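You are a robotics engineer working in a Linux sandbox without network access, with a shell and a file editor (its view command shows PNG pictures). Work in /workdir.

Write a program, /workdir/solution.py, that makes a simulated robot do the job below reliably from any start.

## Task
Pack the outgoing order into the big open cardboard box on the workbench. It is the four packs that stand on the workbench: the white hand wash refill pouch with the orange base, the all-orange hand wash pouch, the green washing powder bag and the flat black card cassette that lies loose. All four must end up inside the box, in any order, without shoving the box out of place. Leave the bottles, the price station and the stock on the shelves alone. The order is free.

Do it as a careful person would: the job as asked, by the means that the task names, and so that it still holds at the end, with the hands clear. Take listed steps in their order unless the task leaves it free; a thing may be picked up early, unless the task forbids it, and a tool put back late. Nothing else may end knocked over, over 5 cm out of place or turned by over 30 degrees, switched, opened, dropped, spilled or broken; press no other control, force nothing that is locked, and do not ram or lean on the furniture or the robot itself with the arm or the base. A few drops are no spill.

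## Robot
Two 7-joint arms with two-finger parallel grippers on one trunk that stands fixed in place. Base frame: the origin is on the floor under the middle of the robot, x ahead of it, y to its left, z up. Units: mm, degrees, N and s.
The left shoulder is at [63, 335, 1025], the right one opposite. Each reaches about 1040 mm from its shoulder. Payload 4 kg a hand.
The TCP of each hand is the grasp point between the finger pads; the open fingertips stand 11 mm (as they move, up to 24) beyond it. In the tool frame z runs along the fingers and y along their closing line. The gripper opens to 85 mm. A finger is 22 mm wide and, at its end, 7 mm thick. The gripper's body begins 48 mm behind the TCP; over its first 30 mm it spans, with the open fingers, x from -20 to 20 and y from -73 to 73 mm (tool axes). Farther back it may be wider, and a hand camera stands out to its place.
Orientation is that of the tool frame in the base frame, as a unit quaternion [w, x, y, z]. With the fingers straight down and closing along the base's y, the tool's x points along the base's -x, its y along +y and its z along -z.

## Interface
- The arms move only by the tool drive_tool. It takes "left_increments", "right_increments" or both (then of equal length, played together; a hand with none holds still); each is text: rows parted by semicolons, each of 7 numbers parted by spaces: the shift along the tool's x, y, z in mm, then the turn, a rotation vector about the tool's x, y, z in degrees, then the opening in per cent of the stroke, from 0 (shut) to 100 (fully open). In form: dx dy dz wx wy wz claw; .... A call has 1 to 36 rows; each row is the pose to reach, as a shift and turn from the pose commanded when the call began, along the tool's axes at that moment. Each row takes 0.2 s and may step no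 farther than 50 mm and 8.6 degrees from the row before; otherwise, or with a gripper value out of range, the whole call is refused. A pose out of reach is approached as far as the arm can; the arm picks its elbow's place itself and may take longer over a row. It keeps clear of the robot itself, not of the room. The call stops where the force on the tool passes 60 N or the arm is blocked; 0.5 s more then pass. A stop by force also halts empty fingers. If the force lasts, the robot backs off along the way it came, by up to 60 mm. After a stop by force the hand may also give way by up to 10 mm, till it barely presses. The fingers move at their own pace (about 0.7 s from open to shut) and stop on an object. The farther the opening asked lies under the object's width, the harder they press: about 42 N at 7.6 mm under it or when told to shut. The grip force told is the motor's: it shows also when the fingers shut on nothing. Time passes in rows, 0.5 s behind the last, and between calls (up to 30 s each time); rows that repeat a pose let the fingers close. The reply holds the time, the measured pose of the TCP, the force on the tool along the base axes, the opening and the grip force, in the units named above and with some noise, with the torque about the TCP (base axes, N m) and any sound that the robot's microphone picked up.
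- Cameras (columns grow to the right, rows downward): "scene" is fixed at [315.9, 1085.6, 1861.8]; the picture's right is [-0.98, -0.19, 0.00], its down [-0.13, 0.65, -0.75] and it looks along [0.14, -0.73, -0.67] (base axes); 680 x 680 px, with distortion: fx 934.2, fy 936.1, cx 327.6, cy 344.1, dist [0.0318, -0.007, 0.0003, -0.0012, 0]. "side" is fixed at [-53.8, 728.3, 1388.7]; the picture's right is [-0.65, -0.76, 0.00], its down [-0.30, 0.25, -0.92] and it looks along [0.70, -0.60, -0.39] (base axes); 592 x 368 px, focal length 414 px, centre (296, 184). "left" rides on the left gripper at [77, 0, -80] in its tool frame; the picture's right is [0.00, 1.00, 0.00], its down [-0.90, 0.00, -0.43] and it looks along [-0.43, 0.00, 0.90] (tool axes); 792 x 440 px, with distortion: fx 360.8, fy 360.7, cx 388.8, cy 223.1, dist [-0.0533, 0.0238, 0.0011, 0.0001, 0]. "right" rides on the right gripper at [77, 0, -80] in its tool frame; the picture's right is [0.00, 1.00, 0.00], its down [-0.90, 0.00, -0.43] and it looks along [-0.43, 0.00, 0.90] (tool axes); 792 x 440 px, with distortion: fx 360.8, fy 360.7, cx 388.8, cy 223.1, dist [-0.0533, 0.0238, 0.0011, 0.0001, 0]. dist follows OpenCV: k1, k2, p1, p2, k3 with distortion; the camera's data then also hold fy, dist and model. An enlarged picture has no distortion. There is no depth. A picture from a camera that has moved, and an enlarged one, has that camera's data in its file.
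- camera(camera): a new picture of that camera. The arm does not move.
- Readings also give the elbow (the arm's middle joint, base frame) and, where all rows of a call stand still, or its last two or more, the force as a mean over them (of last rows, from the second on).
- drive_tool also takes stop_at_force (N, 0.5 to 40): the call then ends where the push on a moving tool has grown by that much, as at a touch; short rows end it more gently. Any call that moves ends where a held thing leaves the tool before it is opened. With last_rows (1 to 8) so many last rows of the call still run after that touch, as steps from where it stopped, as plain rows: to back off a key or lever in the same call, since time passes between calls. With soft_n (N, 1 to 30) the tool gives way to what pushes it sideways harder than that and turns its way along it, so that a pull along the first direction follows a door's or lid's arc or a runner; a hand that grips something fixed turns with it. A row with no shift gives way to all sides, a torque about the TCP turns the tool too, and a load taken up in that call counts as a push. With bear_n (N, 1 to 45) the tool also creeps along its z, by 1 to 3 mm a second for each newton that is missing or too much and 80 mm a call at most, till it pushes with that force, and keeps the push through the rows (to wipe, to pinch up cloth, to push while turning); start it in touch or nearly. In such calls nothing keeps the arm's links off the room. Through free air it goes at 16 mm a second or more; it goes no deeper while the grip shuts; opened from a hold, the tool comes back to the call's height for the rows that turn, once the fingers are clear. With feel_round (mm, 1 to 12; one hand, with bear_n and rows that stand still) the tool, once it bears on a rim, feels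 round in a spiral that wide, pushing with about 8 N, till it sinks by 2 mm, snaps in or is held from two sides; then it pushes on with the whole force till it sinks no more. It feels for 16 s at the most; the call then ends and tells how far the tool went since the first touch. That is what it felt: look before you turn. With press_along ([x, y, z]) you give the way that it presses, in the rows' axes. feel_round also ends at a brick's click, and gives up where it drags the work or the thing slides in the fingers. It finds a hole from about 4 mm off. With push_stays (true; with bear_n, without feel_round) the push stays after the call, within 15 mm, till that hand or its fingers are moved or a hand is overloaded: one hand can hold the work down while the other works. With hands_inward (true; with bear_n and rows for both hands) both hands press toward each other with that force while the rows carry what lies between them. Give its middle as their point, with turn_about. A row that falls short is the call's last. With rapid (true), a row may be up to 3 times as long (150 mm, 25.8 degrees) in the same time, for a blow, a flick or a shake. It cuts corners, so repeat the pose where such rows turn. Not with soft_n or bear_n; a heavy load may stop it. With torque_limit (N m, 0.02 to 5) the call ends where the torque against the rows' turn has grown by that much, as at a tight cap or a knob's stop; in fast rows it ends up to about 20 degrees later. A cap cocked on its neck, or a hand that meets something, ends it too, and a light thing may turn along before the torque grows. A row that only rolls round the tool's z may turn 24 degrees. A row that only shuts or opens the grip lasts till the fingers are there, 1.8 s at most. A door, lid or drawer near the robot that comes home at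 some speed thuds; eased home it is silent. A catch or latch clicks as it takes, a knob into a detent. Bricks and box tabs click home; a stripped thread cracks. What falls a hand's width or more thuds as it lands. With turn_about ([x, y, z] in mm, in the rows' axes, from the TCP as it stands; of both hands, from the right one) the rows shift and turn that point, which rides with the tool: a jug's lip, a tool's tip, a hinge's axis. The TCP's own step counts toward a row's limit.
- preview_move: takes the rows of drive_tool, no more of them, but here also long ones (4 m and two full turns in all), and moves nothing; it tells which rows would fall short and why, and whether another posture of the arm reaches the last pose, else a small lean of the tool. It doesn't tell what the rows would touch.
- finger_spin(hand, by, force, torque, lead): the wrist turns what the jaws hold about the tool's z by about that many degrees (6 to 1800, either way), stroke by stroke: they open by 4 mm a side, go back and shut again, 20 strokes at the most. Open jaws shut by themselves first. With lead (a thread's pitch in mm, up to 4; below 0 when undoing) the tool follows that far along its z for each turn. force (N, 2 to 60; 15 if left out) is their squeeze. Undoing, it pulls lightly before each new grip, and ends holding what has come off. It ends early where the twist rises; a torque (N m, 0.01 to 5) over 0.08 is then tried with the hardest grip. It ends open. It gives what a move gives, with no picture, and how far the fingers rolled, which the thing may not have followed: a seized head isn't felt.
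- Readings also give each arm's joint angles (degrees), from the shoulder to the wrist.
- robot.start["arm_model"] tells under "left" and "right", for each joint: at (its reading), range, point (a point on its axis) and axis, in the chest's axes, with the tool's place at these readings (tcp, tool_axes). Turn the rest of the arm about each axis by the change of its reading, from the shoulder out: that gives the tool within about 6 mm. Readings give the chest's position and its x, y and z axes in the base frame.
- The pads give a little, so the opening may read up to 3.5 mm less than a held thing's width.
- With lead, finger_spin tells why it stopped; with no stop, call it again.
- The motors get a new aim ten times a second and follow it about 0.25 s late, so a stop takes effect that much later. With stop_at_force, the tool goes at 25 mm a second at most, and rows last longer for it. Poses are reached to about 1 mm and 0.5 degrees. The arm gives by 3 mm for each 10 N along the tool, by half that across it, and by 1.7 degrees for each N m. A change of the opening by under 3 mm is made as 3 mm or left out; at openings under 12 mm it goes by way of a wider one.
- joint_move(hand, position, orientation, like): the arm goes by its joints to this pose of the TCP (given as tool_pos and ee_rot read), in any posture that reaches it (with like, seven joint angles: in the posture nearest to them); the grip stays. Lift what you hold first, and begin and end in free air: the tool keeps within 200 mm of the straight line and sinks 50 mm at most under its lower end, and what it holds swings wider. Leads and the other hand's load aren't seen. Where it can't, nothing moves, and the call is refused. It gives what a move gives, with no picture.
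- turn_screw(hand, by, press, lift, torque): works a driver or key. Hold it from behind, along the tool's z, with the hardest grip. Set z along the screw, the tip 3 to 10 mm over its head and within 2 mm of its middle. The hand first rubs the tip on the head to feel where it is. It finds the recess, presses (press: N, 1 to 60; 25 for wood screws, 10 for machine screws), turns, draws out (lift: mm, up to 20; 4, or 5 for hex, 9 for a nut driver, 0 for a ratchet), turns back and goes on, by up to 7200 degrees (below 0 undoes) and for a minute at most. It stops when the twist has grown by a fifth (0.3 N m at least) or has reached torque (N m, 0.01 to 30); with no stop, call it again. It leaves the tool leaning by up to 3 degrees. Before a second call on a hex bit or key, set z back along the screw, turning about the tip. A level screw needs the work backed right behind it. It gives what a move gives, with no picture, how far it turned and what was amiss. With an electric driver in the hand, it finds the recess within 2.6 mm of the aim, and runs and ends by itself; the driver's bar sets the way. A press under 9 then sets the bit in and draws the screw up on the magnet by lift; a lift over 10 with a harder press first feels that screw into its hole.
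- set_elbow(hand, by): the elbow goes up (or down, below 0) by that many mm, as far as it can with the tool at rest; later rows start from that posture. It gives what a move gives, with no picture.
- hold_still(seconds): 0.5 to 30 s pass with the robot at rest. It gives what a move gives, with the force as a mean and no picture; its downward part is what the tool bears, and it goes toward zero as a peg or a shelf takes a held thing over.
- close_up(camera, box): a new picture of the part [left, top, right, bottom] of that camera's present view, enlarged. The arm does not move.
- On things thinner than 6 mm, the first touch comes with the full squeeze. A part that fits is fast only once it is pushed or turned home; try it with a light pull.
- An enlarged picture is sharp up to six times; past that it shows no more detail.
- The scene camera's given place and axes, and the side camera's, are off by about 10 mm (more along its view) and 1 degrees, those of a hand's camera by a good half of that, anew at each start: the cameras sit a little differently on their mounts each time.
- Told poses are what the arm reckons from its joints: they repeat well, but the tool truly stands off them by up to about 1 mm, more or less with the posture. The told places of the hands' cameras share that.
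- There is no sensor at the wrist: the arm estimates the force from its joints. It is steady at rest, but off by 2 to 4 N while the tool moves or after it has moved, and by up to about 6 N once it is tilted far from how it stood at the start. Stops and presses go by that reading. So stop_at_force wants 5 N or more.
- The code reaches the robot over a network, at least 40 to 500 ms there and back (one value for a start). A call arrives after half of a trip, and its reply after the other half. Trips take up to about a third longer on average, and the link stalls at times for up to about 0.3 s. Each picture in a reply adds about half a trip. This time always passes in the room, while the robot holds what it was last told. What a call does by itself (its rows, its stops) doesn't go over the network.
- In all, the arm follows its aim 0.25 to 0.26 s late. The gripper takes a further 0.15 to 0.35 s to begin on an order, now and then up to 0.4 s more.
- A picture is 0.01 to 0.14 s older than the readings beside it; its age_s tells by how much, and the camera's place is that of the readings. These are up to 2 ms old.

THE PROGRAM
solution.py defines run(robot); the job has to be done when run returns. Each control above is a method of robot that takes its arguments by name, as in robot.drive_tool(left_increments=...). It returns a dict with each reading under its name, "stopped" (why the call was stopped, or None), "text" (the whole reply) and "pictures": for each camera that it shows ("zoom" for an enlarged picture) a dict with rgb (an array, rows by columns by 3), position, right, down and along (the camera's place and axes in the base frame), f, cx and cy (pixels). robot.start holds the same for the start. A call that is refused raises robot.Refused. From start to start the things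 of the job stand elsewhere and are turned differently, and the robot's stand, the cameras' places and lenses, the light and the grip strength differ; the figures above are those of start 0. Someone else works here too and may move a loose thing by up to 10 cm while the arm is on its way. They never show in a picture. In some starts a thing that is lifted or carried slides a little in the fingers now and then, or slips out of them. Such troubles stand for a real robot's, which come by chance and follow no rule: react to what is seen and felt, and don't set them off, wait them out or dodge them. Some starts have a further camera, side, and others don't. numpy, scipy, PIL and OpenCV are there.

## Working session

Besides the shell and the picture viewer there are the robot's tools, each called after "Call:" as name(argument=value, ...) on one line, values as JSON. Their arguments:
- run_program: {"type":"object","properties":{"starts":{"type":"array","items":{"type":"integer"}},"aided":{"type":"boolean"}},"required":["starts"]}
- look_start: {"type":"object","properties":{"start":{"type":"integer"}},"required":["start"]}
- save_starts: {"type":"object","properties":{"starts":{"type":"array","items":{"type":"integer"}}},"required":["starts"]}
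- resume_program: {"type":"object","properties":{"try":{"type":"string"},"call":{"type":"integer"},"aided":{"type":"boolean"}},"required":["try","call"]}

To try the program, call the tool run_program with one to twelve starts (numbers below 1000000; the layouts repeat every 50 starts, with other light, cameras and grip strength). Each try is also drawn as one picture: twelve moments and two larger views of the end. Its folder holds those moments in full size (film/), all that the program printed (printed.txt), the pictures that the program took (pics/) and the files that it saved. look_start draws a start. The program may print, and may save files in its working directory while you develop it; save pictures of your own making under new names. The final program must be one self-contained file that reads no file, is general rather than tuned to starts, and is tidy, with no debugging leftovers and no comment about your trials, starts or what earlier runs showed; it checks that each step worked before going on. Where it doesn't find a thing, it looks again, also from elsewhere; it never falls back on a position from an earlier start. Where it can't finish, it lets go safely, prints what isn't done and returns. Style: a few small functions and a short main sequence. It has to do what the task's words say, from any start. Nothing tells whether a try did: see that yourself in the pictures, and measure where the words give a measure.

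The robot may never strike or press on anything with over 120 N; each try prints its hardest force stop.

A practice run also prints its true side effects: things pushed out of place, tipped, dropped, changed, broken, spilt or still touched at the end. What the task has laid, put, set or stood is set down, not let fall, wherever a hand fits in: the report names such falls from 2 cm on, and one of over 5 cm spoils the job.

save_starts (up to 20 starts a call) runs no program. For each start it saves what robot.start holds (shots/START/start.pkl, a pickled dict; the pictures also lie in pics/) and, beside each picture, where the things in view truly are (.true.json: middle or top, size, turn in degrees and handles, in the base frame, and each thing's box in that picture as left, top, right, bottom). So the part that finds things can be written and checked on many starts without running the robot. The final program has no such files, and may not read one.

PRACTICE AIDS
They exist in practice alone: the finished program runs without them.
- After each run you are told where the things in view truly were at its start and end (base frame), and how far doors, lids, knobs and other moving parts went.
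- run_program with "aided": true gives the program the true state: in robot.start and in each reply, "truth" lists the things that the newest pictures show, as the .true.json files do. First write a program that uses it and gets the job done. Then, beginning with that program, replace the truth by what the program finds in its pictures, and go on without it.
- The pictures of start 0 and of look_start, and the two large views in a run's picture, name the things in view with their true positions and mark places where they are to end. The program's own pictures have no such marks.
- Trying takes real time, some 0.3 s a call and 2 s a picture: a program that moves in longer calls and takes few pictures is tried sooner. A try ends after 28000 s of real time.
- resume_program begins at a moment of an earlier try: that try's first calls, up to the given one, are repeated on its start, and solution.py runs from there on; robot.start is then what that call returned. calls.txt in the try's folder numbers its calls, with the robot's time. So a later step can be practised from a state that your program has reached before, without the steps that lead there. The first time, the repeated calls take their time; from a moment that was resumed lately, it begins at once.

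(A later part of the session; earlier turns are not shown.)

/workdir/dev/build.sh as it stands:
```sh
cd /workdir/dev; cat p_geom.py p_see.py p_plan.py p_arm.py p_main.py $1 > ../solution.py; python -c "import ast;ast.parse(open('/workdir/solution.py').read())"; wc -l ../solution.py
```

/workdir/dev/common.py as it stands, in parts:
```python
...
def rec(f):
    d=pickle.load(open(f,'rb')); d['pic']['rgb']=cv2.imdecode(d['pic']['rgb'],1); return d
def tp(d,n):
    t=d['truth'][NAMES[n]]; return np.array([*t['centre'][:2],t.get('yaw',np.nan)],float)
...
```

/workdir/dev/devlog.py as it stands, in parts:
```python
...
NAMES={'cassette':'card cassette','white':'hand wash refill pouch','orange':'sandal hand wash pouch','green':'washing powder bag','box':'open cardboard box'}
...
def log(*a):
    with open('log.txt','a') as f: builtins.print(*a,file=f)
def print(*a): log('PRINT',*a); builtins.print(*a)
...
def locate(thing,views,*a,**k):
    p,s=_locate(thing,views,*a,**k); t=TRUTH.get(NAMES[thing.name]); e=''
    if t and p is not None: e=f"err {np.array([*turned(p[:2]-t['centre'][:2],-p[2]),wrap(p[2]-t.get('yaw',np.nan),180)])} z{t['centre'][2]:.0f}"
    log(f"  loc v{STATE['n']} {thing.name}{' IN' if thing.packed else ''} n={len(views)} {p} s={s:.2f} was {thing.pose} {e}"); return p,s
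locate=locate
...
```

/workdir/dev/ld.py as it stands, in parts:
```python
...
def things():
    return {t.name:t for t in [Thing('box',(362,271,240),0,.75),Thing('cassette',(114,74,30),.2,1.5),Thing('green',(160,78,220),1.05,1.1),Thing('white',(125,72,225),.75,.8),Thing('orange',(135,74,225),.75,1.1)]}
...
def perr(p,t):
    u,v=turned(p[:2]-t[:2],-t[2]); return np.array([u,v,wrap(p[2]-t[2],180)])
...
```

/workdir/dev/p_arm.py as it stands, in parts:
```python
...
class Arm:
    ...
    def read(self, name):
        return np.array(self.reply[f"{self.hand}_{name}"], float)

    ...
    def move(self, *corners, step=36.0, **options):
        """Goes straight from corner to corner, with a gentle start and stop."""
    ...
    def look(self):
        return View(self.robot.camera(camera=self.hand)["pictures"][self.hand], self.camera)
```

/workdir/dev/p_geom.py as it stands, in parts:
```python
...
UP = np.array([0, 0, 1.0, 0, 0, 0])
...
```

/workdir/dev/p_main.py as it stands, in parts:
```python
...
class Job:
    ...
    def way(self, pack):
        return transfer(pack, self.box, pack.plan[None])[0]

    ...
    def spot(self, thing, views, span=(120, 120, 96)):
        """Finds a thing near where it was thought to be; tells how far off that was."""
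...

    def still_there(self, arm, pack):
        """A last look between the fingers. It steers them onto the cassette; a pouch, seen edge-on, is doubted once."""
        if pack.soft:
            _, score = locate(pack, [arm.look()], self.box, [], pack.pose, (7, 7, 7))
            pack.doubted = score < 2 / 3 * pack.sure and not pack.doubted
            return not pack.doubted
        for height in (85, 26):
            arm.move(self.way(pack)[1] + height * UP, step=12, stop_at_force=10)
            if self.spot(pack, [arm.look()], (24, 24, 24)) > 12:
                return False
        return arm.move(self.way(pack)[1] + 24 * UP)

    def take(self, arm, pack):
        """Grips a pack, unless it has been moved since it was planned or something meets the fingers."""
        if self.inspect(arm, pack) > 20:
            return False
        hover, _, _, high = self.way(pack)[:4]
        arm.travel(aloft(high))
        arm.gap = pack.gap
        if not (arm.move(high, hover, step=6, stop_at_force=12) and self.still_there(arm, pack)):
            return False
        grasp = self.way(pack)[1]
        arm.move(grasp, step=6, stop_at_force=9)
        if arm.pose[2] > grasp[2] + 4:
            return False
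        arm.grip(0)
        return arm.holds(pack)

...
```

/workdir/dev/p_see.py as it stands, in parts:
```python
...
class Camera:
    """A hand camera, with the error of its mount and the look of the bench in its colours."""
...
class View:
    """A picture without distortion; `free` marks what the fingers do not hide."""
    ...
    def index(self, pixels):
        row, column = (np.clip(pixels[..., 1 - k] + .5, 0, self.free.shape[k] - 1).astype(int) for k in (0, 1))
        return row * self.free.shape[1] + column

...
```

```bash
cd /workdir/dev; python - <<'E'
s=open('p_main.py').read()
old=s[s.index('    def still_there'):s.index('    def take')]
new='''    def steer(self, arm, pack):
        """Brings the fingers round the cassette by two looks on the way down; tells whether both showed it."""
        for height, span in ((85, 12), (26, 6)):
            arm.move(self.way(pack)[1] + height * UP, step=12, stop_at_force=10)
            if self.spot(pack, [arm.look()], 3 * [span]) == np.inf:
                return False
        return arm.move(self.way(pack)[1] + 24 * UP)

    def still_there(self, arm, pack):
        """A last look between the fingers. It shows little, so it turns the hand back only once in a row."""
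        if pack.soft:
            agrees = locate(pack, [arm.look()], self.box, [], pack.pose, (7, 7, 7))[1] > 2 / 3 * pack.sure
        else:
            agrees = self.steer(arm, pack)
        pack.doubted = not agrees and not pack.doubted
        return not pack.doubted

'''
open('p_main.py','w').write(s.replace(old,new))
E
cat > t_steer.py <<'E'
import sys
from ld import *
def one(d):
    out=[]
    for f in sorted(glob.glob(d+'/v*_still_there.pkl')+glob.glob(d+'/v*_steer.pkl')):
        r=rec(f)
        if r['gap']!=85 or NAMES['cassette'] not in r['truth']: continue
        cam=Camera(); cam.offset,cam.wood=r['cam']; v=View(r['pic'],cam); T=things(); c,box=T['cassette'],T['box']
        known={n:p for n,p,_ in r['things']}; box.pose=known['box']; c.pose=known['cassette']; t=tp(r,'cassette'); low=r['pose'][2]<835
        a,b=locate(c,[v],box,[],c.pose,(24,24,24)),locate(c,[v],box,[],c.pose,3*[6 if low else 12])
        out.append((f[14:],low,r['pose'][4],*perr(c.pose,t),a[1],*perr(a[0],t),b[1],*perr(b[0],t)))
    return out
if __name__=='__main__':
    from multiprocessing import Pool
    ds=sorted(sum([glob.glob('/workdir/runs/'+p+'*') for p in sys.argv[1:]],[]))
    with Pool(2) as P: R=sum(P.map(one,ds,1),[])
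    A=np.array([r[1:] for r in R],float); np.set_printoptions(precision=1,suppress=True,linewidth=200)
    for low in(0,1):
        B=A[(A[:,0]==low)&(abs(A[:,2:4]).max(1)<10)]; print(low,len(B),'score',np.percentile(B[:,9],[0,5,25,50]).round(2))
        for n,k in(('before',2),('wide',6),('narrow',10)): print('  ',n,*[np.percentile(abs(B[:,k+i]),[50,95,100]) for i in range(3)])
    for r,a in zip(R,A):
        if abs(a[2:4]).max()>=10 or a[9]<1: print(r[0],a)
E
export OMP_NUM_THREADS=1; time python t_steer.py 06 083 085 103 106 107
```

```text
0 108 score [1.2 1.3 1.5 1.7]
   before [0.9 1.8 4.3] [1.1 3.2 4.3] [0.4 0.9 1.2]
   wide [1.2 3.  6.5] [0.9 3.1 3.4] [0.3 0.9 1.1]
   narrow [1.2 3.  6.5] [0.9 3.1 3.4] [0.3 0.8 1. ]
1 97 score [0.5 0.5 1.  1.3]
   before [1.2 2.7 6.6] [0.8 3.1 3.5] [0.3 0.9 1. ]
   wide [ 1.6 15.1 15.6] [0.8 3.2 3.6] [0.4 1.8 2.5]
   narrow [1.7 4.1 7.3] [0.8 8.8 9. ] [0.3 0.6 0.8]
061_start88/v028_still_there.pkl [  1.  -14.8   1.6   1.6   0.5   0.9   1.9   1.7   0.4   0.9   1.6   2.    0.1]
062_start104/v012_still_there.pkl [  1.   12.2 -62.7 -54.9  -3.7   0.2 -47.  -34.2 -12.3   0.1 -57.4 -58.8  -3.2]
066_start112/v012_still_there.pkl [  1.   17.1 -79.4  48.9  -3.    0.3 -81.8  25.2 -20.4   0.1 -80.1  42.6  -7.3]
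066_start113/v024_still_there.pkl [  1.   12.4   1.7 -88.    0.4   0.1  13.  -70.8  -3.4   0.    3.8 -87.4   0.6]
066_start113/v030_still_there.pkl [ 1.   9.6  1.3  0.3  0.2  1.  -4.   0.2  0.5  1.  -3.9  0.1  0.3]
067_start138/v012_still_there.pkl [  1.  -14.9 -53.6  40.5  -5.1   0.5 -47.6  18.8  -6.1   0.5 -47.6  34.7   0.6]
067_start138/v023_still_there.pkl [  1.  -15.2   2.6  -0.5  -0.5   0.8   3.5  -0.2  -0.5   0.8   3.5  -0.2  -0.4]
069_start126/v012_still_there.pkl [  1.   17.  -89.2 -16.5   1.1   0.2 -86.   12.8  23.8   0.1 -84.7 -15.9   7.1]
083_start42/v012_still_there.pkl [ 1.  27.2 42.6 66.3  4.1  0.3 15.9 77.6 26.8  0.1 40.7 67.6  5.5]
083_start47/v012_still_there.pkl [  1.   17.5 -27.  -55.3  11.4   0.4 -47.4 -28.6  31.6   0.2 -31.9 -58.4  14.4]
085_start209/v012_still_there.pkl [ 1.  35.1 71.   6.6  0.4  0.5 52.7  0.6 -0.1  0.3 73.9  0.6  0.4]
106_start110/v012_still_there.pkl [ 1.  11.1 65.1 49.7  2.7  0.2 64.3 32.4 26.7  0.1 62.8 42.9  8.3]
106_start234/v012_still_there.pkl [  1.   30.6  14.2  58.5   5.8   0.3  -6.1  67.6 -11.7   0.1   6.5  57.6   7.3]
107_start410/v012_still_there.pkl [  1.   23.8 -13.1  78.5  -0.3   0.2 -15.1  49.2  12.5   0.1 -14.9  75.   -6.3]
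107_start438/v017_still_there.pkl [  1.  -14.9  -1.7   2.8   0.2   0.8 -15.1   2.8  -1.5   0.5  -3.4   8.5   0.4]
107_start438/v021_still_there.pkl [  1.  -14.9  -1.6   2.8   0.8   0.8 -15.6   2.6  -2.    0.5  -3.6   8.7   0.2]
107_start438/v041_still_there.pkl [  1.  -15.2  -1.2   3.    0.8   0.8 -14.1   3.6  -0.7   0.6   4.2   3.3   0.5]
107_start438/v045_still_there.pkl [  1.  -15.1  -2.2   3.    0.9   0.8 -14.7   2.7  -1.6   0.5  -3.5   8.9   0.3]
107_start438/v049_still_there.pkl [  1.  -15.2  -1.6   2.7   0.5   0.8 -14.5   2.8  -1.4   0.5  -2.9   8.6   0.5]
107_start438/v053_still_there.pkl [  1.  -15.1  -1.5   3.1   0.2   0.8 -14.5   2.7  -1.5   0.6  -3.    8.9   0.4]
107_start438/v057_still_there.pkl [  1.  -15.3  -1.2   3.    0.7   0.8 -14.6   2.6  -1.7   0.6  -3.3   8.7   0.2]
107_start438/v061_still_there.pkl [  1.  -15.   -1.9   2.9   0.6   0.8 -15.2   3.4  -2.5   0.6  -3.2   8.8   0.1]
107_start438/v065_still_there.pkl [  1.  -14.8  -0.8   2.9   0.3   0.8 -14.8   2.8  -1.5   0.5  -3.1   8.6   0.4]
107_start438/v069_still_there.pkl [  1.  -15.1  -1.4   3.2   0.8   0.8 -14.7   2.6   0.2   0.5   4.    2.9   0.2]
107_start438/v073_still_there.pkl [  1.  -14.9  -1.4   3.2   0.4   0.8 -14.7   3.3  -0.6   0.5  -2.7   9.   -0. ]
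107_start438/v077_still_there.pkl [  1.  -15.2  -1.6   2.9   0.2   0.8 -14.5   3.2  -0.3   0.6  -3.3   8.8  -0.2]
107_start438/v081_still_there.pkl [  1.  -14.9  -1.3   3.3   0.7   0.8 -15.3   2.7  -1.7   0.5  -3.5   8.7   0.3]
107_start438/v085_still_there.pkl [  1.  -14.8  -2.    2.9   0.7   0.8 -15.3   3.3  -1.9   0.5  -3.2   8.8  -0.3]
107_start438/v089_still_there.pkl [  1.  -15.1  -1.4   2.9   0.5   0.8 -14.8   3.1  -1.6   0.5   4.1   3.2   0.3]
107_start438/v093_still_there.pkl [  1.  -15.2  -1.9   3.    0.8   0.8 -15.1   2.6  -1.3   0.5  -3.2   8.4   0.5]
107_start438/v097_still_there.pkl [  1.  -15.4  -1.4   3.1   0.3   0.8 -14.8   2.9  -1.8   0.6  -2.8   8.7   0.3]
107_start438/v101_still_there.pkl [  1.  -15.2  -2.6   3.    0.4   0.8 -14.9   2.9  -1.7   0.6  -3.4   8.8   0.1]
107_start438/v105_still_there.pkl [  1.  -15.1  -1.9   3.    0.3   0.8 -14.6   2.8  -1.8   0.5   4.    3.    0.6]
107_start438/v109_still_there.pkl [  1.  -15.3  -1.8   2.8   0.2   0.8 -14.5   3.1  -0.2   0.5  -3.1   8.7   0.5]
107_start438/v113_still_there.pkl [  1.  -15.1  -1.9   3.    0.5   0.7 -15.2   3.2  -1.9   0.5  -2.9   8.8   0.1]
real	0m35.529s
user	0m58.368s
sys	0m1.854s
```

```bash
cd /workdir/dev; python - <<'E'
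s=open('p_main.py').read()
old=s[s.index('    def steer'):s.index('    def take')]
new='''    def still_there(self, arm, pack):
        """A last look between the fingers. It shows little, so it turns the hand back only once in a row."""
        if not pack.soft:
            self.spot(pack, [arm.look()], (12, 12, 12))
            arm.move(self.way(pack)[1] + 26 * UP, step=12, stop_at_force=10)
        _, score = locate(pack, [arm.look()], self.box, [], pack.pose, (7, 7, 7))
        pack.doubted = score < 2 / 3 * pack.sure and not pack.doubted
        return not pack.doubted

'''
open('p_main.py','w').write(s.replace(old,new))
E
sh build.sh devlog.py
```

```text
1003 ../solution.py
```

Call:
run_program(starts=[438,416,417,425,434,446,448], aided=true)

```text
start 438: the program ran to its end; ended at 611 s after 188 calls; force stops 0; side effects: none; picture: runs/108_start438/film.png
truly, at the start (base frame, mm): card cassette middle [520.0, 496.0, 775.0], turned -5.0 degrees; open cardboard box middle [917.0, 77.0, 880.0], turned 75.0 degrees; sandal hand wash pouch middle [524.0, -343.0, 872.0], turned 30.0 degrees; washing powder bag middle [720.0, 556.0, 870.0], turned 97.0 degrees; hand wash refill pouch middle [726.0, -272.0, 872.0], turned -125.0 degrees
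truly, at the end (base frame, mm): card cassette middle [993.0, 96.0, 781.0], turned -14.0 degrees; open cardboard box middle [913.0, 82.0, 880.0], turned 75.0 degrees; sandal hand wash pouch middle [820.0, 29.0, 877.0]; washing powder bag middle [863.0, 119.0, 875.0]; hand wash refill pouch middle [876.0, -28.0, 877.0]
truly, parts that move: price station power key slides from 0 (shut) to 2 (open) mm: -0 at the start, -0 to -0 on the way, -0 at the end; price station lid turns from 0 (shut) to 92 (open) degrees: -0 at the start, -0 to -0 on the way, -0 at the end; price station print key slides from 0 (shut) to 2 (open) mm: -0 at the start, -0 to -0 on the way, -0 at the end

start 416: the program ran to its end; ended at 351 s after 141 calls; force stops 0; side effects: none; picture: runs/108_start416/film.png
truly, at the start (base frame, mm): card cassette middle [456.0, 467.0, 775.0], turned 102.0 degrees; open cardboard box middle [702.0, 57.0, 880.0], turned 40.0 degrees; sandal hand wash pouch middle [544.0, -368.0, 872.0], turned -108.0 degrees; washing powder bag middle [671.0, 458.0, 870.0], turned 61.0 degrees; hand wash refill pouch middle [721.0, -342.0, 872.0], turned 160.0 degrees
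truly, at the end (base frame, mm): card cassette middle [810.0, 64.0, 781.0], turned -164.0 degrees; open cardboard box middle [702.0, 57.0, 880.0], turned 40.0 degrees; sandal hand wash pouch middle [591.0, 51.0, 877.0]; washing powder bag middle [693.0, 136.0, 875.0]; hand wash refill pouch middle [669.0, -40.0, 877.0]
truly, parts that move: price station power key slides from 0 (shut) to 2 (open) mm: -0 at the start, -0 to -0 on the way, -0 at the end; price station lid turns from 0 (shut) to 92 (open) degrees: -0 at the start, -0 to -0 on the way, -0 at the end; price station print key slides from 0 (shut) to 2 (open) mm: -0 at the start, -0 to -0 on the way, -0 at the end

start 417: the program ran to its end; ended at 380 s after 143 calls; force stops 0; side effects: none; picture: runs/108_start417/film.png
truly, at the start (base frame, mm): card cassette middle [528.0, 446.0, 775.0], turned -17.0 degrees; open cardboard box middle [630.0, 43.0, 880.0], turned 164.0 degrees; sandal hand wash pouch middle [546.0, -514.0, 872.0], turned -175.0 degrees; washing powder bag middle [872.0, 393.0, 870.0], turned 124.0 degrees; hand wash refill pouch middle [771.0, -278.0, 872.0], turned 142.0 degrees
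truly, at the end (base frame, mm): card cassette middle [740.0, 72.0, 781.0], turned 9.0 degrees; open cardboard box middle [630.0, 43.0, 880.0], turned 164.0 degrees; sandal hand wash pouch middle [533.0, 20.0, 878.0]; washing powder bag middle [695.0, -42.0, 875.0]; hand wash refill pouch middle [563.0, 127.0, 877.0]
truly, parts that move: price station power key slides from 0 (shut) to 2 (open) mm: -0 at the start, -0 to -0 on the way, -0 at the end; left workbench drawer slides from 0 (shut) to 475 (open) mm: 0 at the start, 0 to 0 on the way, 0 at the end; middle workbench drawer slides from 0 (shut) to 475 (open) mm: 0 at the start, 0 to 0 on the way, 0 at the end; price station lid turns from 0 (shut) to 92 (open) degrees: -0 at the start, -0 to -0 on the way, -0 at the end; price station print key slides from 0 (shut) to 2 (open) mm: -0 at the start, -0 to -0 on the way, -0 at the end; right workbench drawer slides from 0 (shut) to 475 (open) mm: 0 at the start, 0 to 0 on the way, 0 at the end

start 425: the program ran to its end; ended at 381 s after 161 calls; force stops 0; side effects: none; picture: runs/108_start425/film.png
truly, at the start (base frame, mm): card cassette middle [482.0, 478.0, 775.0], turned -88.0 degrees; open cardboard box middle [497.0, 115.0, 880.0], turned -92.0 degrees; sandal hand wash pouch middle [427.0, -517.0, 872.0], turned 2.0 degrees; washing powder bag middle [643.0, 473.0, 870.0], turned -17.0 degrees; hand wash refill pouch middle [571.0, -322.0, 872.0], turned -148.0 degrees
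truly, at the end (base frame, mm): card cassette middle [554.0, 215.0, 781.0], turned 30.0 degrees; open cardboard box middle [497.0, 115.0, 880.0], turned -92.0 degrees; sandal hand wash pouch middle [449.0, -1.0, 878.0]; washing powder bag middle [437.0, 127.0, 875.0]; hand wash refill pouch middle [560.0, 46.0, 877.0]
truly, parts that move: price station power key slides from 0 (shut) to 2 (open) mm: -0 at the start, -0 to -0 on the way, -0 at the end; price station lid turns from 0 (shut) to 92 (open) degrees: -0 at the start, -0 to -0 on the way, -0 at the end; price station print key slides from 0 (shut) to 2 (open) mm: -0 at the start, -0 to -0 on the way, -0 at the end

start 434: the program ran to its end; ended at 370 s after 140 calls; force stops 0; side effects: none; picture: runs/108_start434/film.png
truly, at the start (base frame, mm): card cassette middle [603.0, 467.0, 775.0], turned -51.0 degrees; open cardboard box middle [765.0, -18.0, 880.0], turned -23.0 degrees; sandal hand wash pouch middle [513.0, -486.0, 872.0], turned 34.0 degrees; washing powder bag middle [881.0, 380.0, 870.0], turned 61.0 degrees; hand wash refill pouch middle [840.0, -381.0, 872.0], turned -115.0 degrees
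truly, at the end (base frame, mm): card cassette middle [829.0, -99.0, 781.0], turned -46.0 degrees; open cardboard box middle [765.0, -18.0, 880.0], turned -23.0 degrees; sandal hand wash pouch middle [798.0, 44.0, 877.0]; washing powder bag middle [674.0, -40.0, 875.0]; hand wash refill pouch middle [685.0, 94.0, 877.0]
truly, parts that move: left workbench drawer slides from 0 (shut) to 475 (open) mm: 0 at the start, 0 to 0 on the way, 0 at the end; middle workbench drawer slides from 0 (shut) to 475 (open) mm: 0 at the start, 0 to 0 on the way, 0 at the end; price station power key slides from 0 (shut) to 2 (open) mm: -0 at the start, -0 to -0 on the way, -0 at the end; price station lid turns from 0 (shut) to 92 (open) degrees: -0 at the start, -0 to -0 on the way, -0 at the end; price station print key slides from 0 (shut) to 2 (open) mm: -0 at the start, -0 to -0 on the way, -0 at the end; right workbench drawer slides from 0 (shut) to 475 (open) mm: 0 at the start, 0 to 0 on the way, 0 at the end

start 446: the program ran to its end; ended at 376 s after 141 calls; force stops 0; side effects: none; picture: runs/108_start446/film.png
truly, at the start (base frame, mm): card cassette middle [462.0, 544.0, 775.0], turned -48.0 degrees; open cardboard box middle [634.0, 133.0, 880.0], turned 76.0 degrees; sandal hand wash pouch middle [538.0, -280.0, 872.0], turned -76.0 degrees; washing powder bag middle [638.0, 557.0, 870.0], turned 9.0 degrees; hand wash refill pouch middle [707.0, -283.0, 872.0], turned 97.0 degrees
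truly, at the end (base frame, mm): card cassette middle [710.0, 186.0, 781.0], turned -14.0 degrees; open cardboard box middle [634.0, 133.0, 880.0], turned 76.0 degrees; sandal hand wash pouch middle [555.0, 48.0, 878.0]; washing powder bag middle [566.0, 220.0, 875.0]; hand wash refill pouch middle [696.0, 73.0, 877.0]
truly, parts that move: price station power key slides from 0 (shut) to 2 (open) mm: -0 at the start, -0 to -0 on the way, -0 at the end; price station lid turns from 0 (shut) to 92 (open) degrees: -0 at the start, -0 to -0 on the way, -0 at the end; price station print key slides from 0 (shut) to 2 (open) mm: -0 at the start, -0 to -0 on the way, -0 at the end

start 448: the program ran to its end; ended at 391 s after 160 calls; force stops 0; side effects: none; picture: runs/108_start448/film.png
truly, at the start (base frame, mm): card cassette middle [423.0, 174.0, 775.0], turned 8.0 degrees; open cardboard box middle [685.0, 43.0, 880.0], turned 95.0 degrees; sandal hand wash pouch middle [517.0, -632.0, 872.0], turned 19.0 degrees; washing powder bag middle [706.0, 433.0, 870.0], turned 109.0 degrees; hand wash refill pouch middle [504.0, -340.0, 872.0], turned 170.0 degrees
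truly, at the end (base frame, mm): card cassette middle [735.0, -47.0, 781.0], turned -38.0 degrees; open cardboard box middle [685.0, 43.0, 880.0], turned 95.0 degrees; sandal hand wash pouch middle [755.0, 123.0, 877.0]; washing powder bag middle [618.0, 115.0, 875.0]; hand wash refill pouch middle [607.0, 2.0, 877.0]
truly, parts that move: price station power key slides from 0 (shut) to 2 (open) mm: -0 at the start, -0 to -0 on the way, -0 at the end; price station print key slides from 0 (shut) to 2 (open) mm: -0 at the start, -0 to -0 on the way, -0 at the end; price station lid turns from 0 (shut) to 92 (open) degrees: -0 at the start, -0 to -0 on the way, -0 at the end
```

```bash
cd /workdir/dev; python sm.py 108
```

```text
108_start416 T C1.8 c1.8 c1.3 ✓ W0.9 w0.6 ✓ O1.4 o0.9!v22[-8.0, 2.0, -3.0] ✓ G1.4 g1.0 ✓ sw25 c:1.7/3,1.8/1,1.8/1,1.8/3 w:0.7/3,0.7/4,0.9/3 o:0.7/1,0.7/4 g:0.6/1
108_start417 T C1.8 c1.8 c1.6 ✓ W0.9 w0.7 ✓ O1.1 o0.8 ✓ G1.1 g1.1 ✓ sw18 c:1.8/1,1.8/2,1.8/2,1.8/1 w:0.6/5,0.7/5,0.7/3 o:0.6/16,0.7/18 g:0.6/3
108_start425 T S:orange0.41[-1.0, -0.0, -2.0] C1.8 c1.8 c0.4!v12[-57.0, 0.0, -0.0] TAKE cassette✗ C1.8 TAKE cassette✗ C1.8 c1.8 c1.3 ✓ W0.9 w0.6!v23[-9.0, 4.0, -2.0] ✓ O1.1 o0.7!v28[-8.0, 2.0, -5.0] ✓ G1.3 g1.3 ✓ sw16 c:1.8/1,1.8/2,1.8/2,1.7/0 w:0.9/2,0.9/3,0.9/1 o:0.8/2,0.8/3 g:0.4/11
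108_start434 T P4.3/11s C1.8 c1.8 c1.4 ✓ W0.8 w0.7!v17[10.0, 4.0, -3.0] ✓ O1.1 o0.8 ✓ G1.0 g1.2 ✓ sw13 c:1.8/1,1.8/2,1.8/1,1.7/1 w:0.6/6,0.6/7,0.4/7 o:0.6/4,0.6/1 g:0.9/3
108_start438 T P30.5/39s C1.8 c1.3 c0.6!v12[-4.0, 8.0, 0.0] TAKE cassette✗ P30.5/39s W1.0 w0.8 STOP@carryt=160(slip) CARRY white✗ T P30.7/39s W1.1 w0.9 ✓ P30.7/25s C1.7 c1.3 c0.5 ✓ P30.0/13s O1.2 o0.9 ✓ P30.5/7s G1.2 g1.1 ✓ sw27 w:1.0/2,1.2/2,1.0/2,1.1/3 c:1.6/5,1.7/5,1.2/4 o:0.6/11,0.7/8 g:0.8/6
108_start446 T C1.8 c1.7 c1.1 ✓ W0.8 w0.9 ✓ O1.4 o0.7 ✓ G1.1 g0.8 ✓ sw31 c:1.8/1,1.8/2,1.8/3,1.8/1 w:0.7/5,0.7/5,0.7/3 o:0.7/3,0.8/1 g:0.6/3
108_start448 T S:orange0.43[2.0, -3.0, -2.0] C1.8 c1.5 c0.1!v12[-35.0, -34.0, -6.0] TAKE cassette✗ C1.8 TAKE cassette✗ C1.8 c1.7 c1.3 ✓ O1.2 o1.1 ✓ W0.8 w0.7!v28[-7.0, 1.0, -3.0] ✓ G1.5 g1.2 ✓ sw16 c:1.8/0,1.8/3,1.8/3,1.8/0 o:0.8/9,0.8/9,0.7/5 w:0.5/6,0.5/5 g:0.5/9
```

```bash
cd /workdir/dev; cat t_slip.py | head -30; python - <<'E'
import glob,re
n=0
for d in sorted(glob.glob('/workdir/runs/0[3-8]*')+glob.glob('/workdir/runs/1*')):
    try: L=open(d+'/log.txt').read().split('\n')
    except: continue
    if not any(l.startswith('END') for l in L): continue
    n+=1; pack=None
    for i,l in enumerate(L):
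        if l.startswith('TAKE'): pack=l.split()[1]
        if 'held' in l and 'STOP' in l:
            m=re.search(r'uvz=(\[[^\]]*\])',l); p=re.search(r' [lr] (\[[^\]]*\])',l)[1]
            nxt=next((x for x in L[i:] if x.startswith('  loc') and ' '+pack in x),'')
            print(d.split('/')[-1],pack,l.split()[0],[round(float(x)) for x in p[1:-1].split()],m and m[1],re.sub(r'was \S+.*?err','err',nxt)[6:])
print(n)
E
```

```text
import re,glob
for d in sorted(glob.glob('/workdir/runs/0[4567]*')):
    try: L=open(d+'/log.txt').read().split('\n')
    except: continue
    for k,l in enumerate(L):
        if l.startswith('CARRY') and l.endswith('False'):
            j=k-1
            while j>0 and not L[j].startswith('WAY'): j-=1
            print(d.split('/')[-1],l,L[j][:40])
            for x in L[j+1:k][:4]:
                m=re.search(r'(\w+) t=(\d+) \w (\[[^\]]*\]).*w=(\S+).*?(uvz=\[[^\]]*\])?[^S]*(STOP.*)?$',x)
                u=re.search(r'uvz=\[[^\]]*\]',x)
                if m: print('     ',m[1],m[2],re.sub(' +',' ',m[3]),m[4],u[0] if u else '',(m[6] or '')[:50])
031_start4 white carry [519, -494, 1068, -82, 22, 2] None v25 white n=8 [ 525.1 -503.7   94.7] s=0.70 err [ 3.2 -1.3  nan] z871
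031_start8 green lower [844, 199, 1231, 20, 40, -20] None v33 green n=8 [964.  725.5  71.9] s=0.50 err [544.  46.  nan] z871
045_start15 cassette carry [678, 310, 1058, -64, 31, 0] None v19 cassette n=8 [652.2 310.8 102.3] s=2.54 err [-0.2 -0.1  0.3] z775
045_start15 cassette carry [603, 350, 847, -78, 27, 1] None v30 cassette n=8 [633.6 310.3 106.4] s=2.56 err [ 0.1 -0.7 -0.6] z775
045_start15 cassette carry [619, 350, 897, -73, 30, 1] None v41 cassette n=8 [632.6 310.8 107.4] s=2.26 err [-0.3 -0.5 -0.6] z775
045_start15 green carry [805, 368, 1053, 23, 29, -5] None 
047_start22 cassette carry [567, 331, 865, 95, 32, 0] [ 40   3 -90] v19 cassette n=8 [562.6 369.5  96.6] s=2.48 err [-0.6 -1.5  0.6] z775
054_start32 cassette carry [574, 439, 894, 13, 12, 0] [   0   -7 -119] v20 cassette n=8 [575.9 431.5  20.5] s=2.19 err [ 0.7 -0.8  0.5] z775
054_start32 cassette carry [574, 431, 908, 20, 12, 0] [  -3    3 -133] v32 cassette n=8 [570.6 432.7  20.6] s=2.09 err [ 0.4 -0.5  0.6] z775
058_start30 cassette carry [576, 73, 1058, 57, 36, 3] [  19   34 -283] v14 cassette IN n=2 [ 742.3 -146.9   17.8] s=0.07 err [  97.9 -298.1  -44.2] z775
061_start72 cassette carry [554, 382, 907, -84, 31, 1] [   0    2 -132] v20 cassette n=8 [555.3 382.4  93.3] s=1.97 err [ 0.5  0.7 -0.7] z775
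061_start74 cassette carry [497, 231, 929, -75, 14, 1] [   8   -4 -154] v20 cassette n=8 [495.  221.6 -66.2] s=2.57 err [ 0.3 -0.2  0.8] z775
061_start88 white carry [711, -274, 1052, 53, 35, 0] [  24    5 -181] v19 white n=8 [ 721.3 -254.6   55.8] s=1.75 err [-2.  -1.7  nan] z871
066_start113 cassette carry [488, 455, 882, -3, 12, 0] [  -4    2 -107] v20 cassette n=8 [486.8 455.8  -2.7] s=2.06 err [ 1.9 -1.1  0.3] z775
067_start118 cassette carry [588, 390, 887, 87, 32, 1] [  14    1 -112] v20 cassette n=8 [587.9 403.3 -94.2] s=1.93 err [ 0.7 -0.   0.8] z775
069_start127 cassette carry [492, 261, 914, -39, 14, 0] [  -2    8 -139] v20 cassette n=8 [497.4 268.6 -21. ] s=1.17 err [ 1.1  1.1 -1. ] z775
069_start127 white carry [729, -366, 1051, -6, 20, 0] [  10   -6 -180] v42 white n=8 [ 738.2 -371.9   -8.1] s=0.51 err [-1.8 -0.1  nan] z871
083_start188 cassette carry [576, 495, 952, -5, -11, 2] [  16  -20 -177] v20 cassette n=8 [591.  474.6 -34.8] s=1.40 err [-0.4  0.5  0.2] z775
085_start218 cassette carry [577, 365, 881, 88, 30, 0] [  39   -3 -106] v20 cassette n=8 [581.8 404.9 -93.8] s=1.37 err [-0.9 -0.3 -0.8] z775
107_start430 cassette carry [456, 95, 949, 78, 27, -2] [ -45   15 -174] v20 cassette n=8 [429.9  55.3  86.4] s=1.18 err [ 1.2  1.1 -0.6] z775
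107_start430 cassette carry [425, 89, 923, -93, 24, 2] [  17    2 -148] v32 cassette n=8 [424.9  71.2 -92.3] s=1.05 err [-0.1 -1.1  0.7] z775
107_start438 orange carry [533, -346, 1080, 28, 40, 3] [  44   13 -209] v32 orange n=8 [ 569.9 -306.2   28.6] s=0.79 err [2.6 0.6 nan] z871
108_start438 white carry [730, -269, 1072, 52, 37, 1] [   9    3 -201] v23 white n=8 [ 734.  -262.6   51.2] s=0.93 err [-0.6 -1.7  nan] z871
134
```

Call:
run_program(starts=[501,502,503,504,505,506,507], aided=true)

```text
start 501: the program ran to its end; ended at 425 s after 190 calls; force stops 0; side effects: none; picture: runs/109_start501/film.png
truly, at the start (base frame, mm): card cassette middle [690.0, 471.0, 775.0], turned -26.0 degrees; open cardboard box middle [589.0, -45.0, 880.0], turned 9.0 degrees; sandal hand wash pouch middle [534.0, -511.0, 872.0], turned -104.0 degrees; washing powder bag middle [600.0, 228.0, 870.0], turned -170.0 degrees; hand wash refill pouch middle [780.0, -440.0, 872.0], turned -4.0 degrees
truly, at the end (base frame, mm): card cassette middle [693.0, -67.0, 781.0], turned 34.0 degrees; open cardboard box middle [589.0, -45.0, 880.0], turned 9.0 degrees; sandal hand wash pouch middle [468.0, 9.0, 878.0]; washing powder bag middle [581.0, 20.0, 875.0]; hand wash refill pouch middle [574.0, -89.0, 876.0]
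truly, parts that move: price station power key slides from 0 (shut) to 2 (open) mm: -0 at the start, -0 to -0 on the way, -0 at the end; price station lid turns from 0 (shut) to 92 (open) degrees: -0 at the start, -0 to -0 on the way, -0 at the end; price station print key slides from 0 (shut) to 2 (open) mm: -0 at the start, -0 to -0 on the way, -0 at the end

start 502: the program ran to its end; ended at 359 s after 144 calls; force stops 0; side effects: none; picture: runs/109_start502/film.png
truly, at the start (base frame, mm): card cassette middle [599.0, 353.0, 775.0], turned -78.0 degrees; open cardboard box middle [764.0, 55.0, 880.0], turned 12.0 degrees; sandal hand wash pouch middle [770.0, -408.0, 872.0], turned -76.0 degrees; washing powder bag middle [802.0, 382.0, 870.0], turned -2.0 degrees; hand wash refill pouch middle [591.0, -489.0, 872.0], turned -149.0 degrees
truly, at the end (base frame, mm): card cassette middle [840.0, 124.0, 781.0], turned -16.0 degrees; open cardboard box middle [764.0, 55.0, 880.0], turned 12.0 degrees; sandal hand wash pouch middle [705.0, 129.0, 877.0]; washing powder bag middle [765.0, 18.0, 875.0]; hand wash refill pouch middle [648.0, -6.0, 877.0]
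truly, parts that move: price station power key slides from 0 (shut) to 2 (open) mm: -0 at the start, -0 to -0 on the way, -0 at the end; left workbench drawer slides from 0 (shut) to 475 (open) mm: 0 at the start, 0 to 0 on the way, 0 at the end; middle workbench drawer slides from 0 (shut) to 475 (open) mm: 0 at the start, 0 to 0 on the way, 0 at the end; price station lid turns from 0 (shut) to 92 (open) degrees: -0 at the start, -0 to -0 on the way, -0 at the end; price station print key slides from 0 (shut) to 2 (open) mm: -0 at the start, -0 to -0 on the way, -0 at the end

start 503: the program ran to its end; ended at 407 s after 162 calls; force stops 0; side effects: none; picture: runs/109_start503/film.png
truly, at the start (base frame, mm): card cassette middle [435.0, 428.0, 775.0], turned 97.0 degrees; open cardboard box middle [506.0, 86.0, 880.0], turned 80.0 degrees; sandal hand wash pouch middle [418.0, -382.0, 872.0], turned -173.0 degrees; washing powder bag middle [626.0, 483.0, 870.0], turned 80.0 degrees; hand wash refill pouch middle [724.0, -340.0, 872.0], turned 143.0 degrees
truly, at the end (base frame, mm): card cassette middle [575.0, 179.0, 781.0], turned -160.0 degrees; open cardboard box middle [506.0, 86.0, 880.0], turned 80.0 degrees; sandal hand wash pouch middle [438.0, -17.0, 877.0]; washing powder bag middle [447.0, 137.0, 875.0]; hand wash refill pouch middle [563.0, 50.0, 877.0]
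truly, parts that move: price station power key slides from 0 (shut) to 2 (open) mm: -0 at the start, -0 to -0 on the way, -0 at the end; price station lid turns from 0 (shut) to 92 (open) degrees: -0 at the start, -0 to -0 on the way, -0 at the end; price station print key slides from 0 (shut) to 2 (open) mm: -0 at the start, -0 to -0 on the way, -0 at the end

start 504: the program ran to its end; ended at 343 s after 142 calls; force stops 0; side effects: none; picture: runs/109_start504/film.png
truly, at the start (base frame, mm): card cassette middle [522.0, 434.0, 775.0], turned 174.0 degrees; open cardboard box middle [580.0, 140.0, 880.0], turned 179.0 degrees; sandal hand wash pouch middle [449.0, -298.0, 872.0], turned -117.0 degrees; washing powder bag middle [721.0, 436.0, 870.0], turned 180.0 degrees; hand wash refill pouch middle [522.0, -492.0, 872.0], turned -79.0 degrees
truly, at the end (base frame, mm): card cassette middle [663.0, 165.0, 781.0], turned 142.0 degrees; open cardboard box middle [580.0, 140.0, 880.0], turned 179.0 degrees; sandal hand wash pouch middle [505.0, 57.0, 877.0]; washing powder bag middle [489.0, 169.0, 875.0]; hand wash refill pouch middle [597.0, 76.0, 877.0]
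truly, parts that move: price station power key slides from 0 (shut) to 2 (open) mm: -0 at the start, -0 to -0 on the way, -0 at the end; left workbench drawer slides from 0 (shut) to 475 (open) mm: 0 at the start, 0 to 0 on the way, 0 at the end; middle workbench drawer slides from 0 (shut) to 475 (open) mm: 0 at the start, 0 to 0 on the way, 0 at the end; price station lid turns from 0 (shut) to 92 (open) degrees: -0 at the start, -0 to -0 on the way, -0 at the end; price station print key slides from 0 (shut) to 2 (open) mm: -0 at the start, -0 to -0 on the way, -0 at the end; right workbench drawer slides from 0 (shut) to 475 (open) mm: 0 at the start, 0 to 0 on the way, 0 at the end

start 505: the program ran to its end; ended at 350 s after 140 calls; force stops 0; side effects: none; picture: runs/109_start505/film.png
truly, at the start (base frame, mm): card cassette middle [446.0, 403.0, 775.0], turned 53.0 degrees; open cardboard box middle [810.0, 41.0, 880.0], turned 145.0 degrees; sandal hand wash pouch middle [481.0, -309.0, 872.0], turned 143.0 degrees; washing powder bag middle [620.0, 498.0, 870.0], turned 95.0 degrees; hand wash refill pouch middle [751.0, -395.0, 872.0], turned 75.0 degrees
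truly, at the end (base frame, mm): card cassette middle [884.0, 41.0, 781.0], turned -24.0 degrees; open cardboard box middle [810.0, 41.0, 880.0], turned 145.0 degrees; sandal hand wash pouch middle [706.0, 34.0, 877.0]; washing powder bag middle [749.0, 129.0, 875.0]; hand wash refill pouch middle [795.0, -21.0, 877.0]
truly, parts that move: price station power key slides from 0 (shut) to 2 (open) mm: -0 at the start, -0 to -0 on the way, -0 at the end; price station lid turns from 0 (shut) to 92 (open) degrees: -0 at the start, -0 to -0 on the way, -0 at the end; price station print key slides from 0 (shut) to 2 (open) mm: -0 at the start, -0 to -0 on the way, -0 at the end

start 506: the program ran to its end; ended at 406 s after 143 calls; force stops 0; side effects: none; picture: runs/109_start506/film.png
truly, at the start (base frame, mm): card cassette middle [456.0, 290.0, 775.0], turned -36.0 degrees; open cardboard box middle [785.0, 60.0, 880.0], turned -114.0 degrees; sandal hand wash pouch middle [427.0, -189.0, 872.0], turned 136.0 degrees; washing powder bag middle [669.0, 506.0, 870.0], turned 159.0 degrees; hand wash refill pouch middle [731.0, -352.0, 872.0], turned 57.0 degrees
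truly, at the end (base frame, mm): card cassette middle [780.0, 172.0, 781.0], turned 8.0 degrees; open cardboard box middle [785.0, 60.0, 880.0], turned -114.0 degrees; sandal hand wash pouch middle [796.0, -38.0, 877.0]; washing powder bag middle [796.0, 79.0, 875.0]; hand wash refill pouch middle [664.0, -27.0, 877.0]
truly, parts that move: price station power key slides from 0 (shut) to 2 (open) mm: -0 at the start, -0 to -0 on the way, -0 at the end; left workbench drawer slides from 0 (shut) to 475 (open) mm: 0 at the start, 0 to 0 on the way, 0 at the end; middle workbench drawer slides from 0 (shut) to 475 (open) mm: 0 at the start, 0 to 0 on the way, 0 at the end; price station lid turns from 0 (shut) to 92 (open) degrees: -0 at the start, -0 to -0 on the way, -0 at the end; price station print key slides from 0 (shut) to 2 (open) mm: -0 at the start, -0 to -0 on the way, -0 at the end

start 507: the program ran to its end; ended at 365 s after 141 calls; force stops 0; side effects: none; picture: runs/109_start507/film.png
truly, at the start (base frame, mm): card cassette middle [458.0, 424.0, 775.0], turned -32.0 degrees; open cardboard box middle [692.0, 102.0, 880.0], turned 35.0 degrees; sandal hand wash pouch middle [434.0, -295.0, 872.0], turned 19.0 degrees; washing powder bag middle [742.0, 537.0, 870.0], turned 176.0 degrees; hand wash refill pouch middle [727.0, -307.0, 872.0], turned 87.0 degrees
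truly, at the end (base frame, mm): card cassette middle [796.0, 145.0, 781.0], turned -34.0 degrees; open cardboard box middle [692.0, 102.0, 880.0], turned 35.0 degrees; sandal hand wash pouch middle [568.0, 74.0, 878.0]; washing powder bag middle [674.0, 139.0, 875.0]; hand wash refill pouch middle [661.0, 3.0, 877.0]
truly, parts that move: price station power key slides from 0 (shut) to 2 (open) mm: -0 at the start, -0 to -0 on the way, -0 at the end; price station lid turns from 0 (shut) to 92 (open) degrees: -0 at the start, -0 to -0 on the way, -0 at the end; price station print key slides from 0 (shut) to 2 (open) mm: -0 at the start, -0 to -0 on the way, -0 at the end
```

```bash
cd /workdir/dev; python sm.py 109
```

```text
109_start501 T C1.8 c1.6 c1.1 ✓ W0.8 w0.7 SNAG49 ✓ O1.4 o1.1 ✓ G1.2 g1.2 ✓ box1.0[-3.0, 8.0, 0.0] sw27 c:1.8/3,1.6/2,1.6/2,1.6/3 w:0.4/16,0.4/19,0.5/8 o:0.8/5,0.8/3 g:0.6/8
109_start502 T P4.5/9s C1.8 c1.8 c1.2 ✓ O1.3 o1.1 ✓ P4.2/3s W0.9 w0.8 ✓ G1.2 g0.7 ✓ sw25 c:1.8/2,1.8/1,1.8/0,1.7/1 o:0.8/4,0.8/4,0.5/11 w:0.3/12,0.3/7,0.4/12 g:0.9/2
109_start503 T C1.8 c1.8 c0.2!v12[56.0, 27.0, -2.0] TAKE cassette✗ C1.8 TAKE cassette✗ C1.8 c1.8 c1.4 ✓ W0.9 w0.6 ✓ O1.0 o0.7 ✓ G1.3 g0.7 ✓ sw23 c:1.8/2,1.8/3,1.8/3,1.6/2 w:0.6/2,0.7/5,0.6/4 o:0.9/5,0.8/4 g:0.3/10
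109_start504 T C1.8 c1.2 c1.0 ✓ W0.9 w0.8 ✓ O1.1 o0.8!v22[-8.0, -1.0, -3.0] ✓ G1.3 g1.1 ✓ sw13 c:1.8/1,1.8/1,1.8/1,1.8/1 w:0.4/8,0.5/3,0.5/4 o:0.7/2,0.6/5 g:0.9/3
109_start505 T P4.3/10s C1.8 c1.8 c1.4 ✓ W0.8 w0.5!v17[-8.0, -2.0, -3.0] ✓ O1.4 o1.3 ✓ G1.2 g0.8 ✓ sw26 c:1.8/1,1.7/2,1.7/1,1.7/1 w:0.6/12,0.5/13,0.8/8 o:0.6/6,0.7/2 g:1.1/5
109_start506 T P4.2/8s C1.8 c1.6 c1.1 ✓ P4.2/4s W0.8 w0.8 ✓ O1.4 o0.9!v22[-10.0, -0.0, -2.0] ✓ G1.2 g1.1 ✓ sw11 c:1.7/3,1.7/2,1.7/3,1.6/4 w:0.4/18,0.4/17,0.7/7 o:0.9/4,1.0/8 g:1.0/6
109_start507 T C1.8 c1.8 c1.5 ✓ W0.8 w0.6!v17[8.0, -3.0, -2.0] ✓ O1.1 o0.8 ✓ G1.3 g1.2 ✓ sw17 c:1.8/1,1.8/4,1.8/4,1.8/1 w:0.7/7,0.8/6,0.7/3 o:0.6/4,0.7/1 g:1.0/2
```

```bash
cd /workdir/dev; ls; cat build.sh; wc -l p_*.py; mkdir -p bak8; cp p_*.py bak8/
```

```text
bak
bak2
bak3
bak4
bak5
bak6
bak7
build.sh
common.py
cy.py
cy2.py
devhooks.py
devlog.py
devpic.py
e1.py
e2.py
e3.py
e4.py
e5.py
e6.py
e7.py
e8.py
hold.py
judge.py
ld.py
lib0.py
mont.py
old_arm.py
old_geom.py
old_plan.py
out
p_arm.py
p_geom.py
p_geom_old.py
p_main.py
p_plan.py
p_plan_old.py
p_see.py
px.sh
rv.py
s3.py
s4.py
s_lee.py
sall.py
sepsum.py
sh.sh
sheet.py
sink.py
skew.py
sm.py
summ.sh
t_all.py
t_cal.py
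t_col.py
t_col2.py
t_cross.py
t_dbg.py
t_gr.py
t_hang.py
t_hov.py
t_ik.py
t_in.py
t_j.py
t_lee.py
t_lee2.py
t_marg.py
t_near.py
t_or.py
t_ord.py
t_plan.py
t_plan2.py
t_plan3.py
t_prof.py
t_reg.py
t_reg2.py
t_rev.py
t_rim.py
t_see.py
t_sep.py
t_sep2.py
t_sep3.py
t_sep4.py
t_slip.py
t_snag.py
t_steer.py
t_top.py
t_w.py
t_wall.py
t_wall2.py
t_wall3.py
uv.py
v1.py
v2.py
v3.py
v_h.py
vm.py
wob.py
x1.py
x10.py
x11.py
x12.py
x13.py
x14.py
x15.py
x16.py
x17.py
x18.py
x19.py
x2.py
x20.py
x21.py
x3.py
x4.py
x5.py
x6.py
x7.py
x8.py
x9.py
xlib.py
xs.sh
cd /workdir/dev; cat p_geom.py p_see.py p_plan.py p_arm.py p_main.py $1 > ../solution.py; python -c "import ast;ast.parse(open('/workdir/solution.py').read())"; wc -l ../solution.py
   95 p_arm.py
  238 p_geom.py
  204 p_geom_old.py
  236 p_main.py
  163 p_plan.py
  143 p_plan_old.py
  197 p_see.py
 1276 total
```

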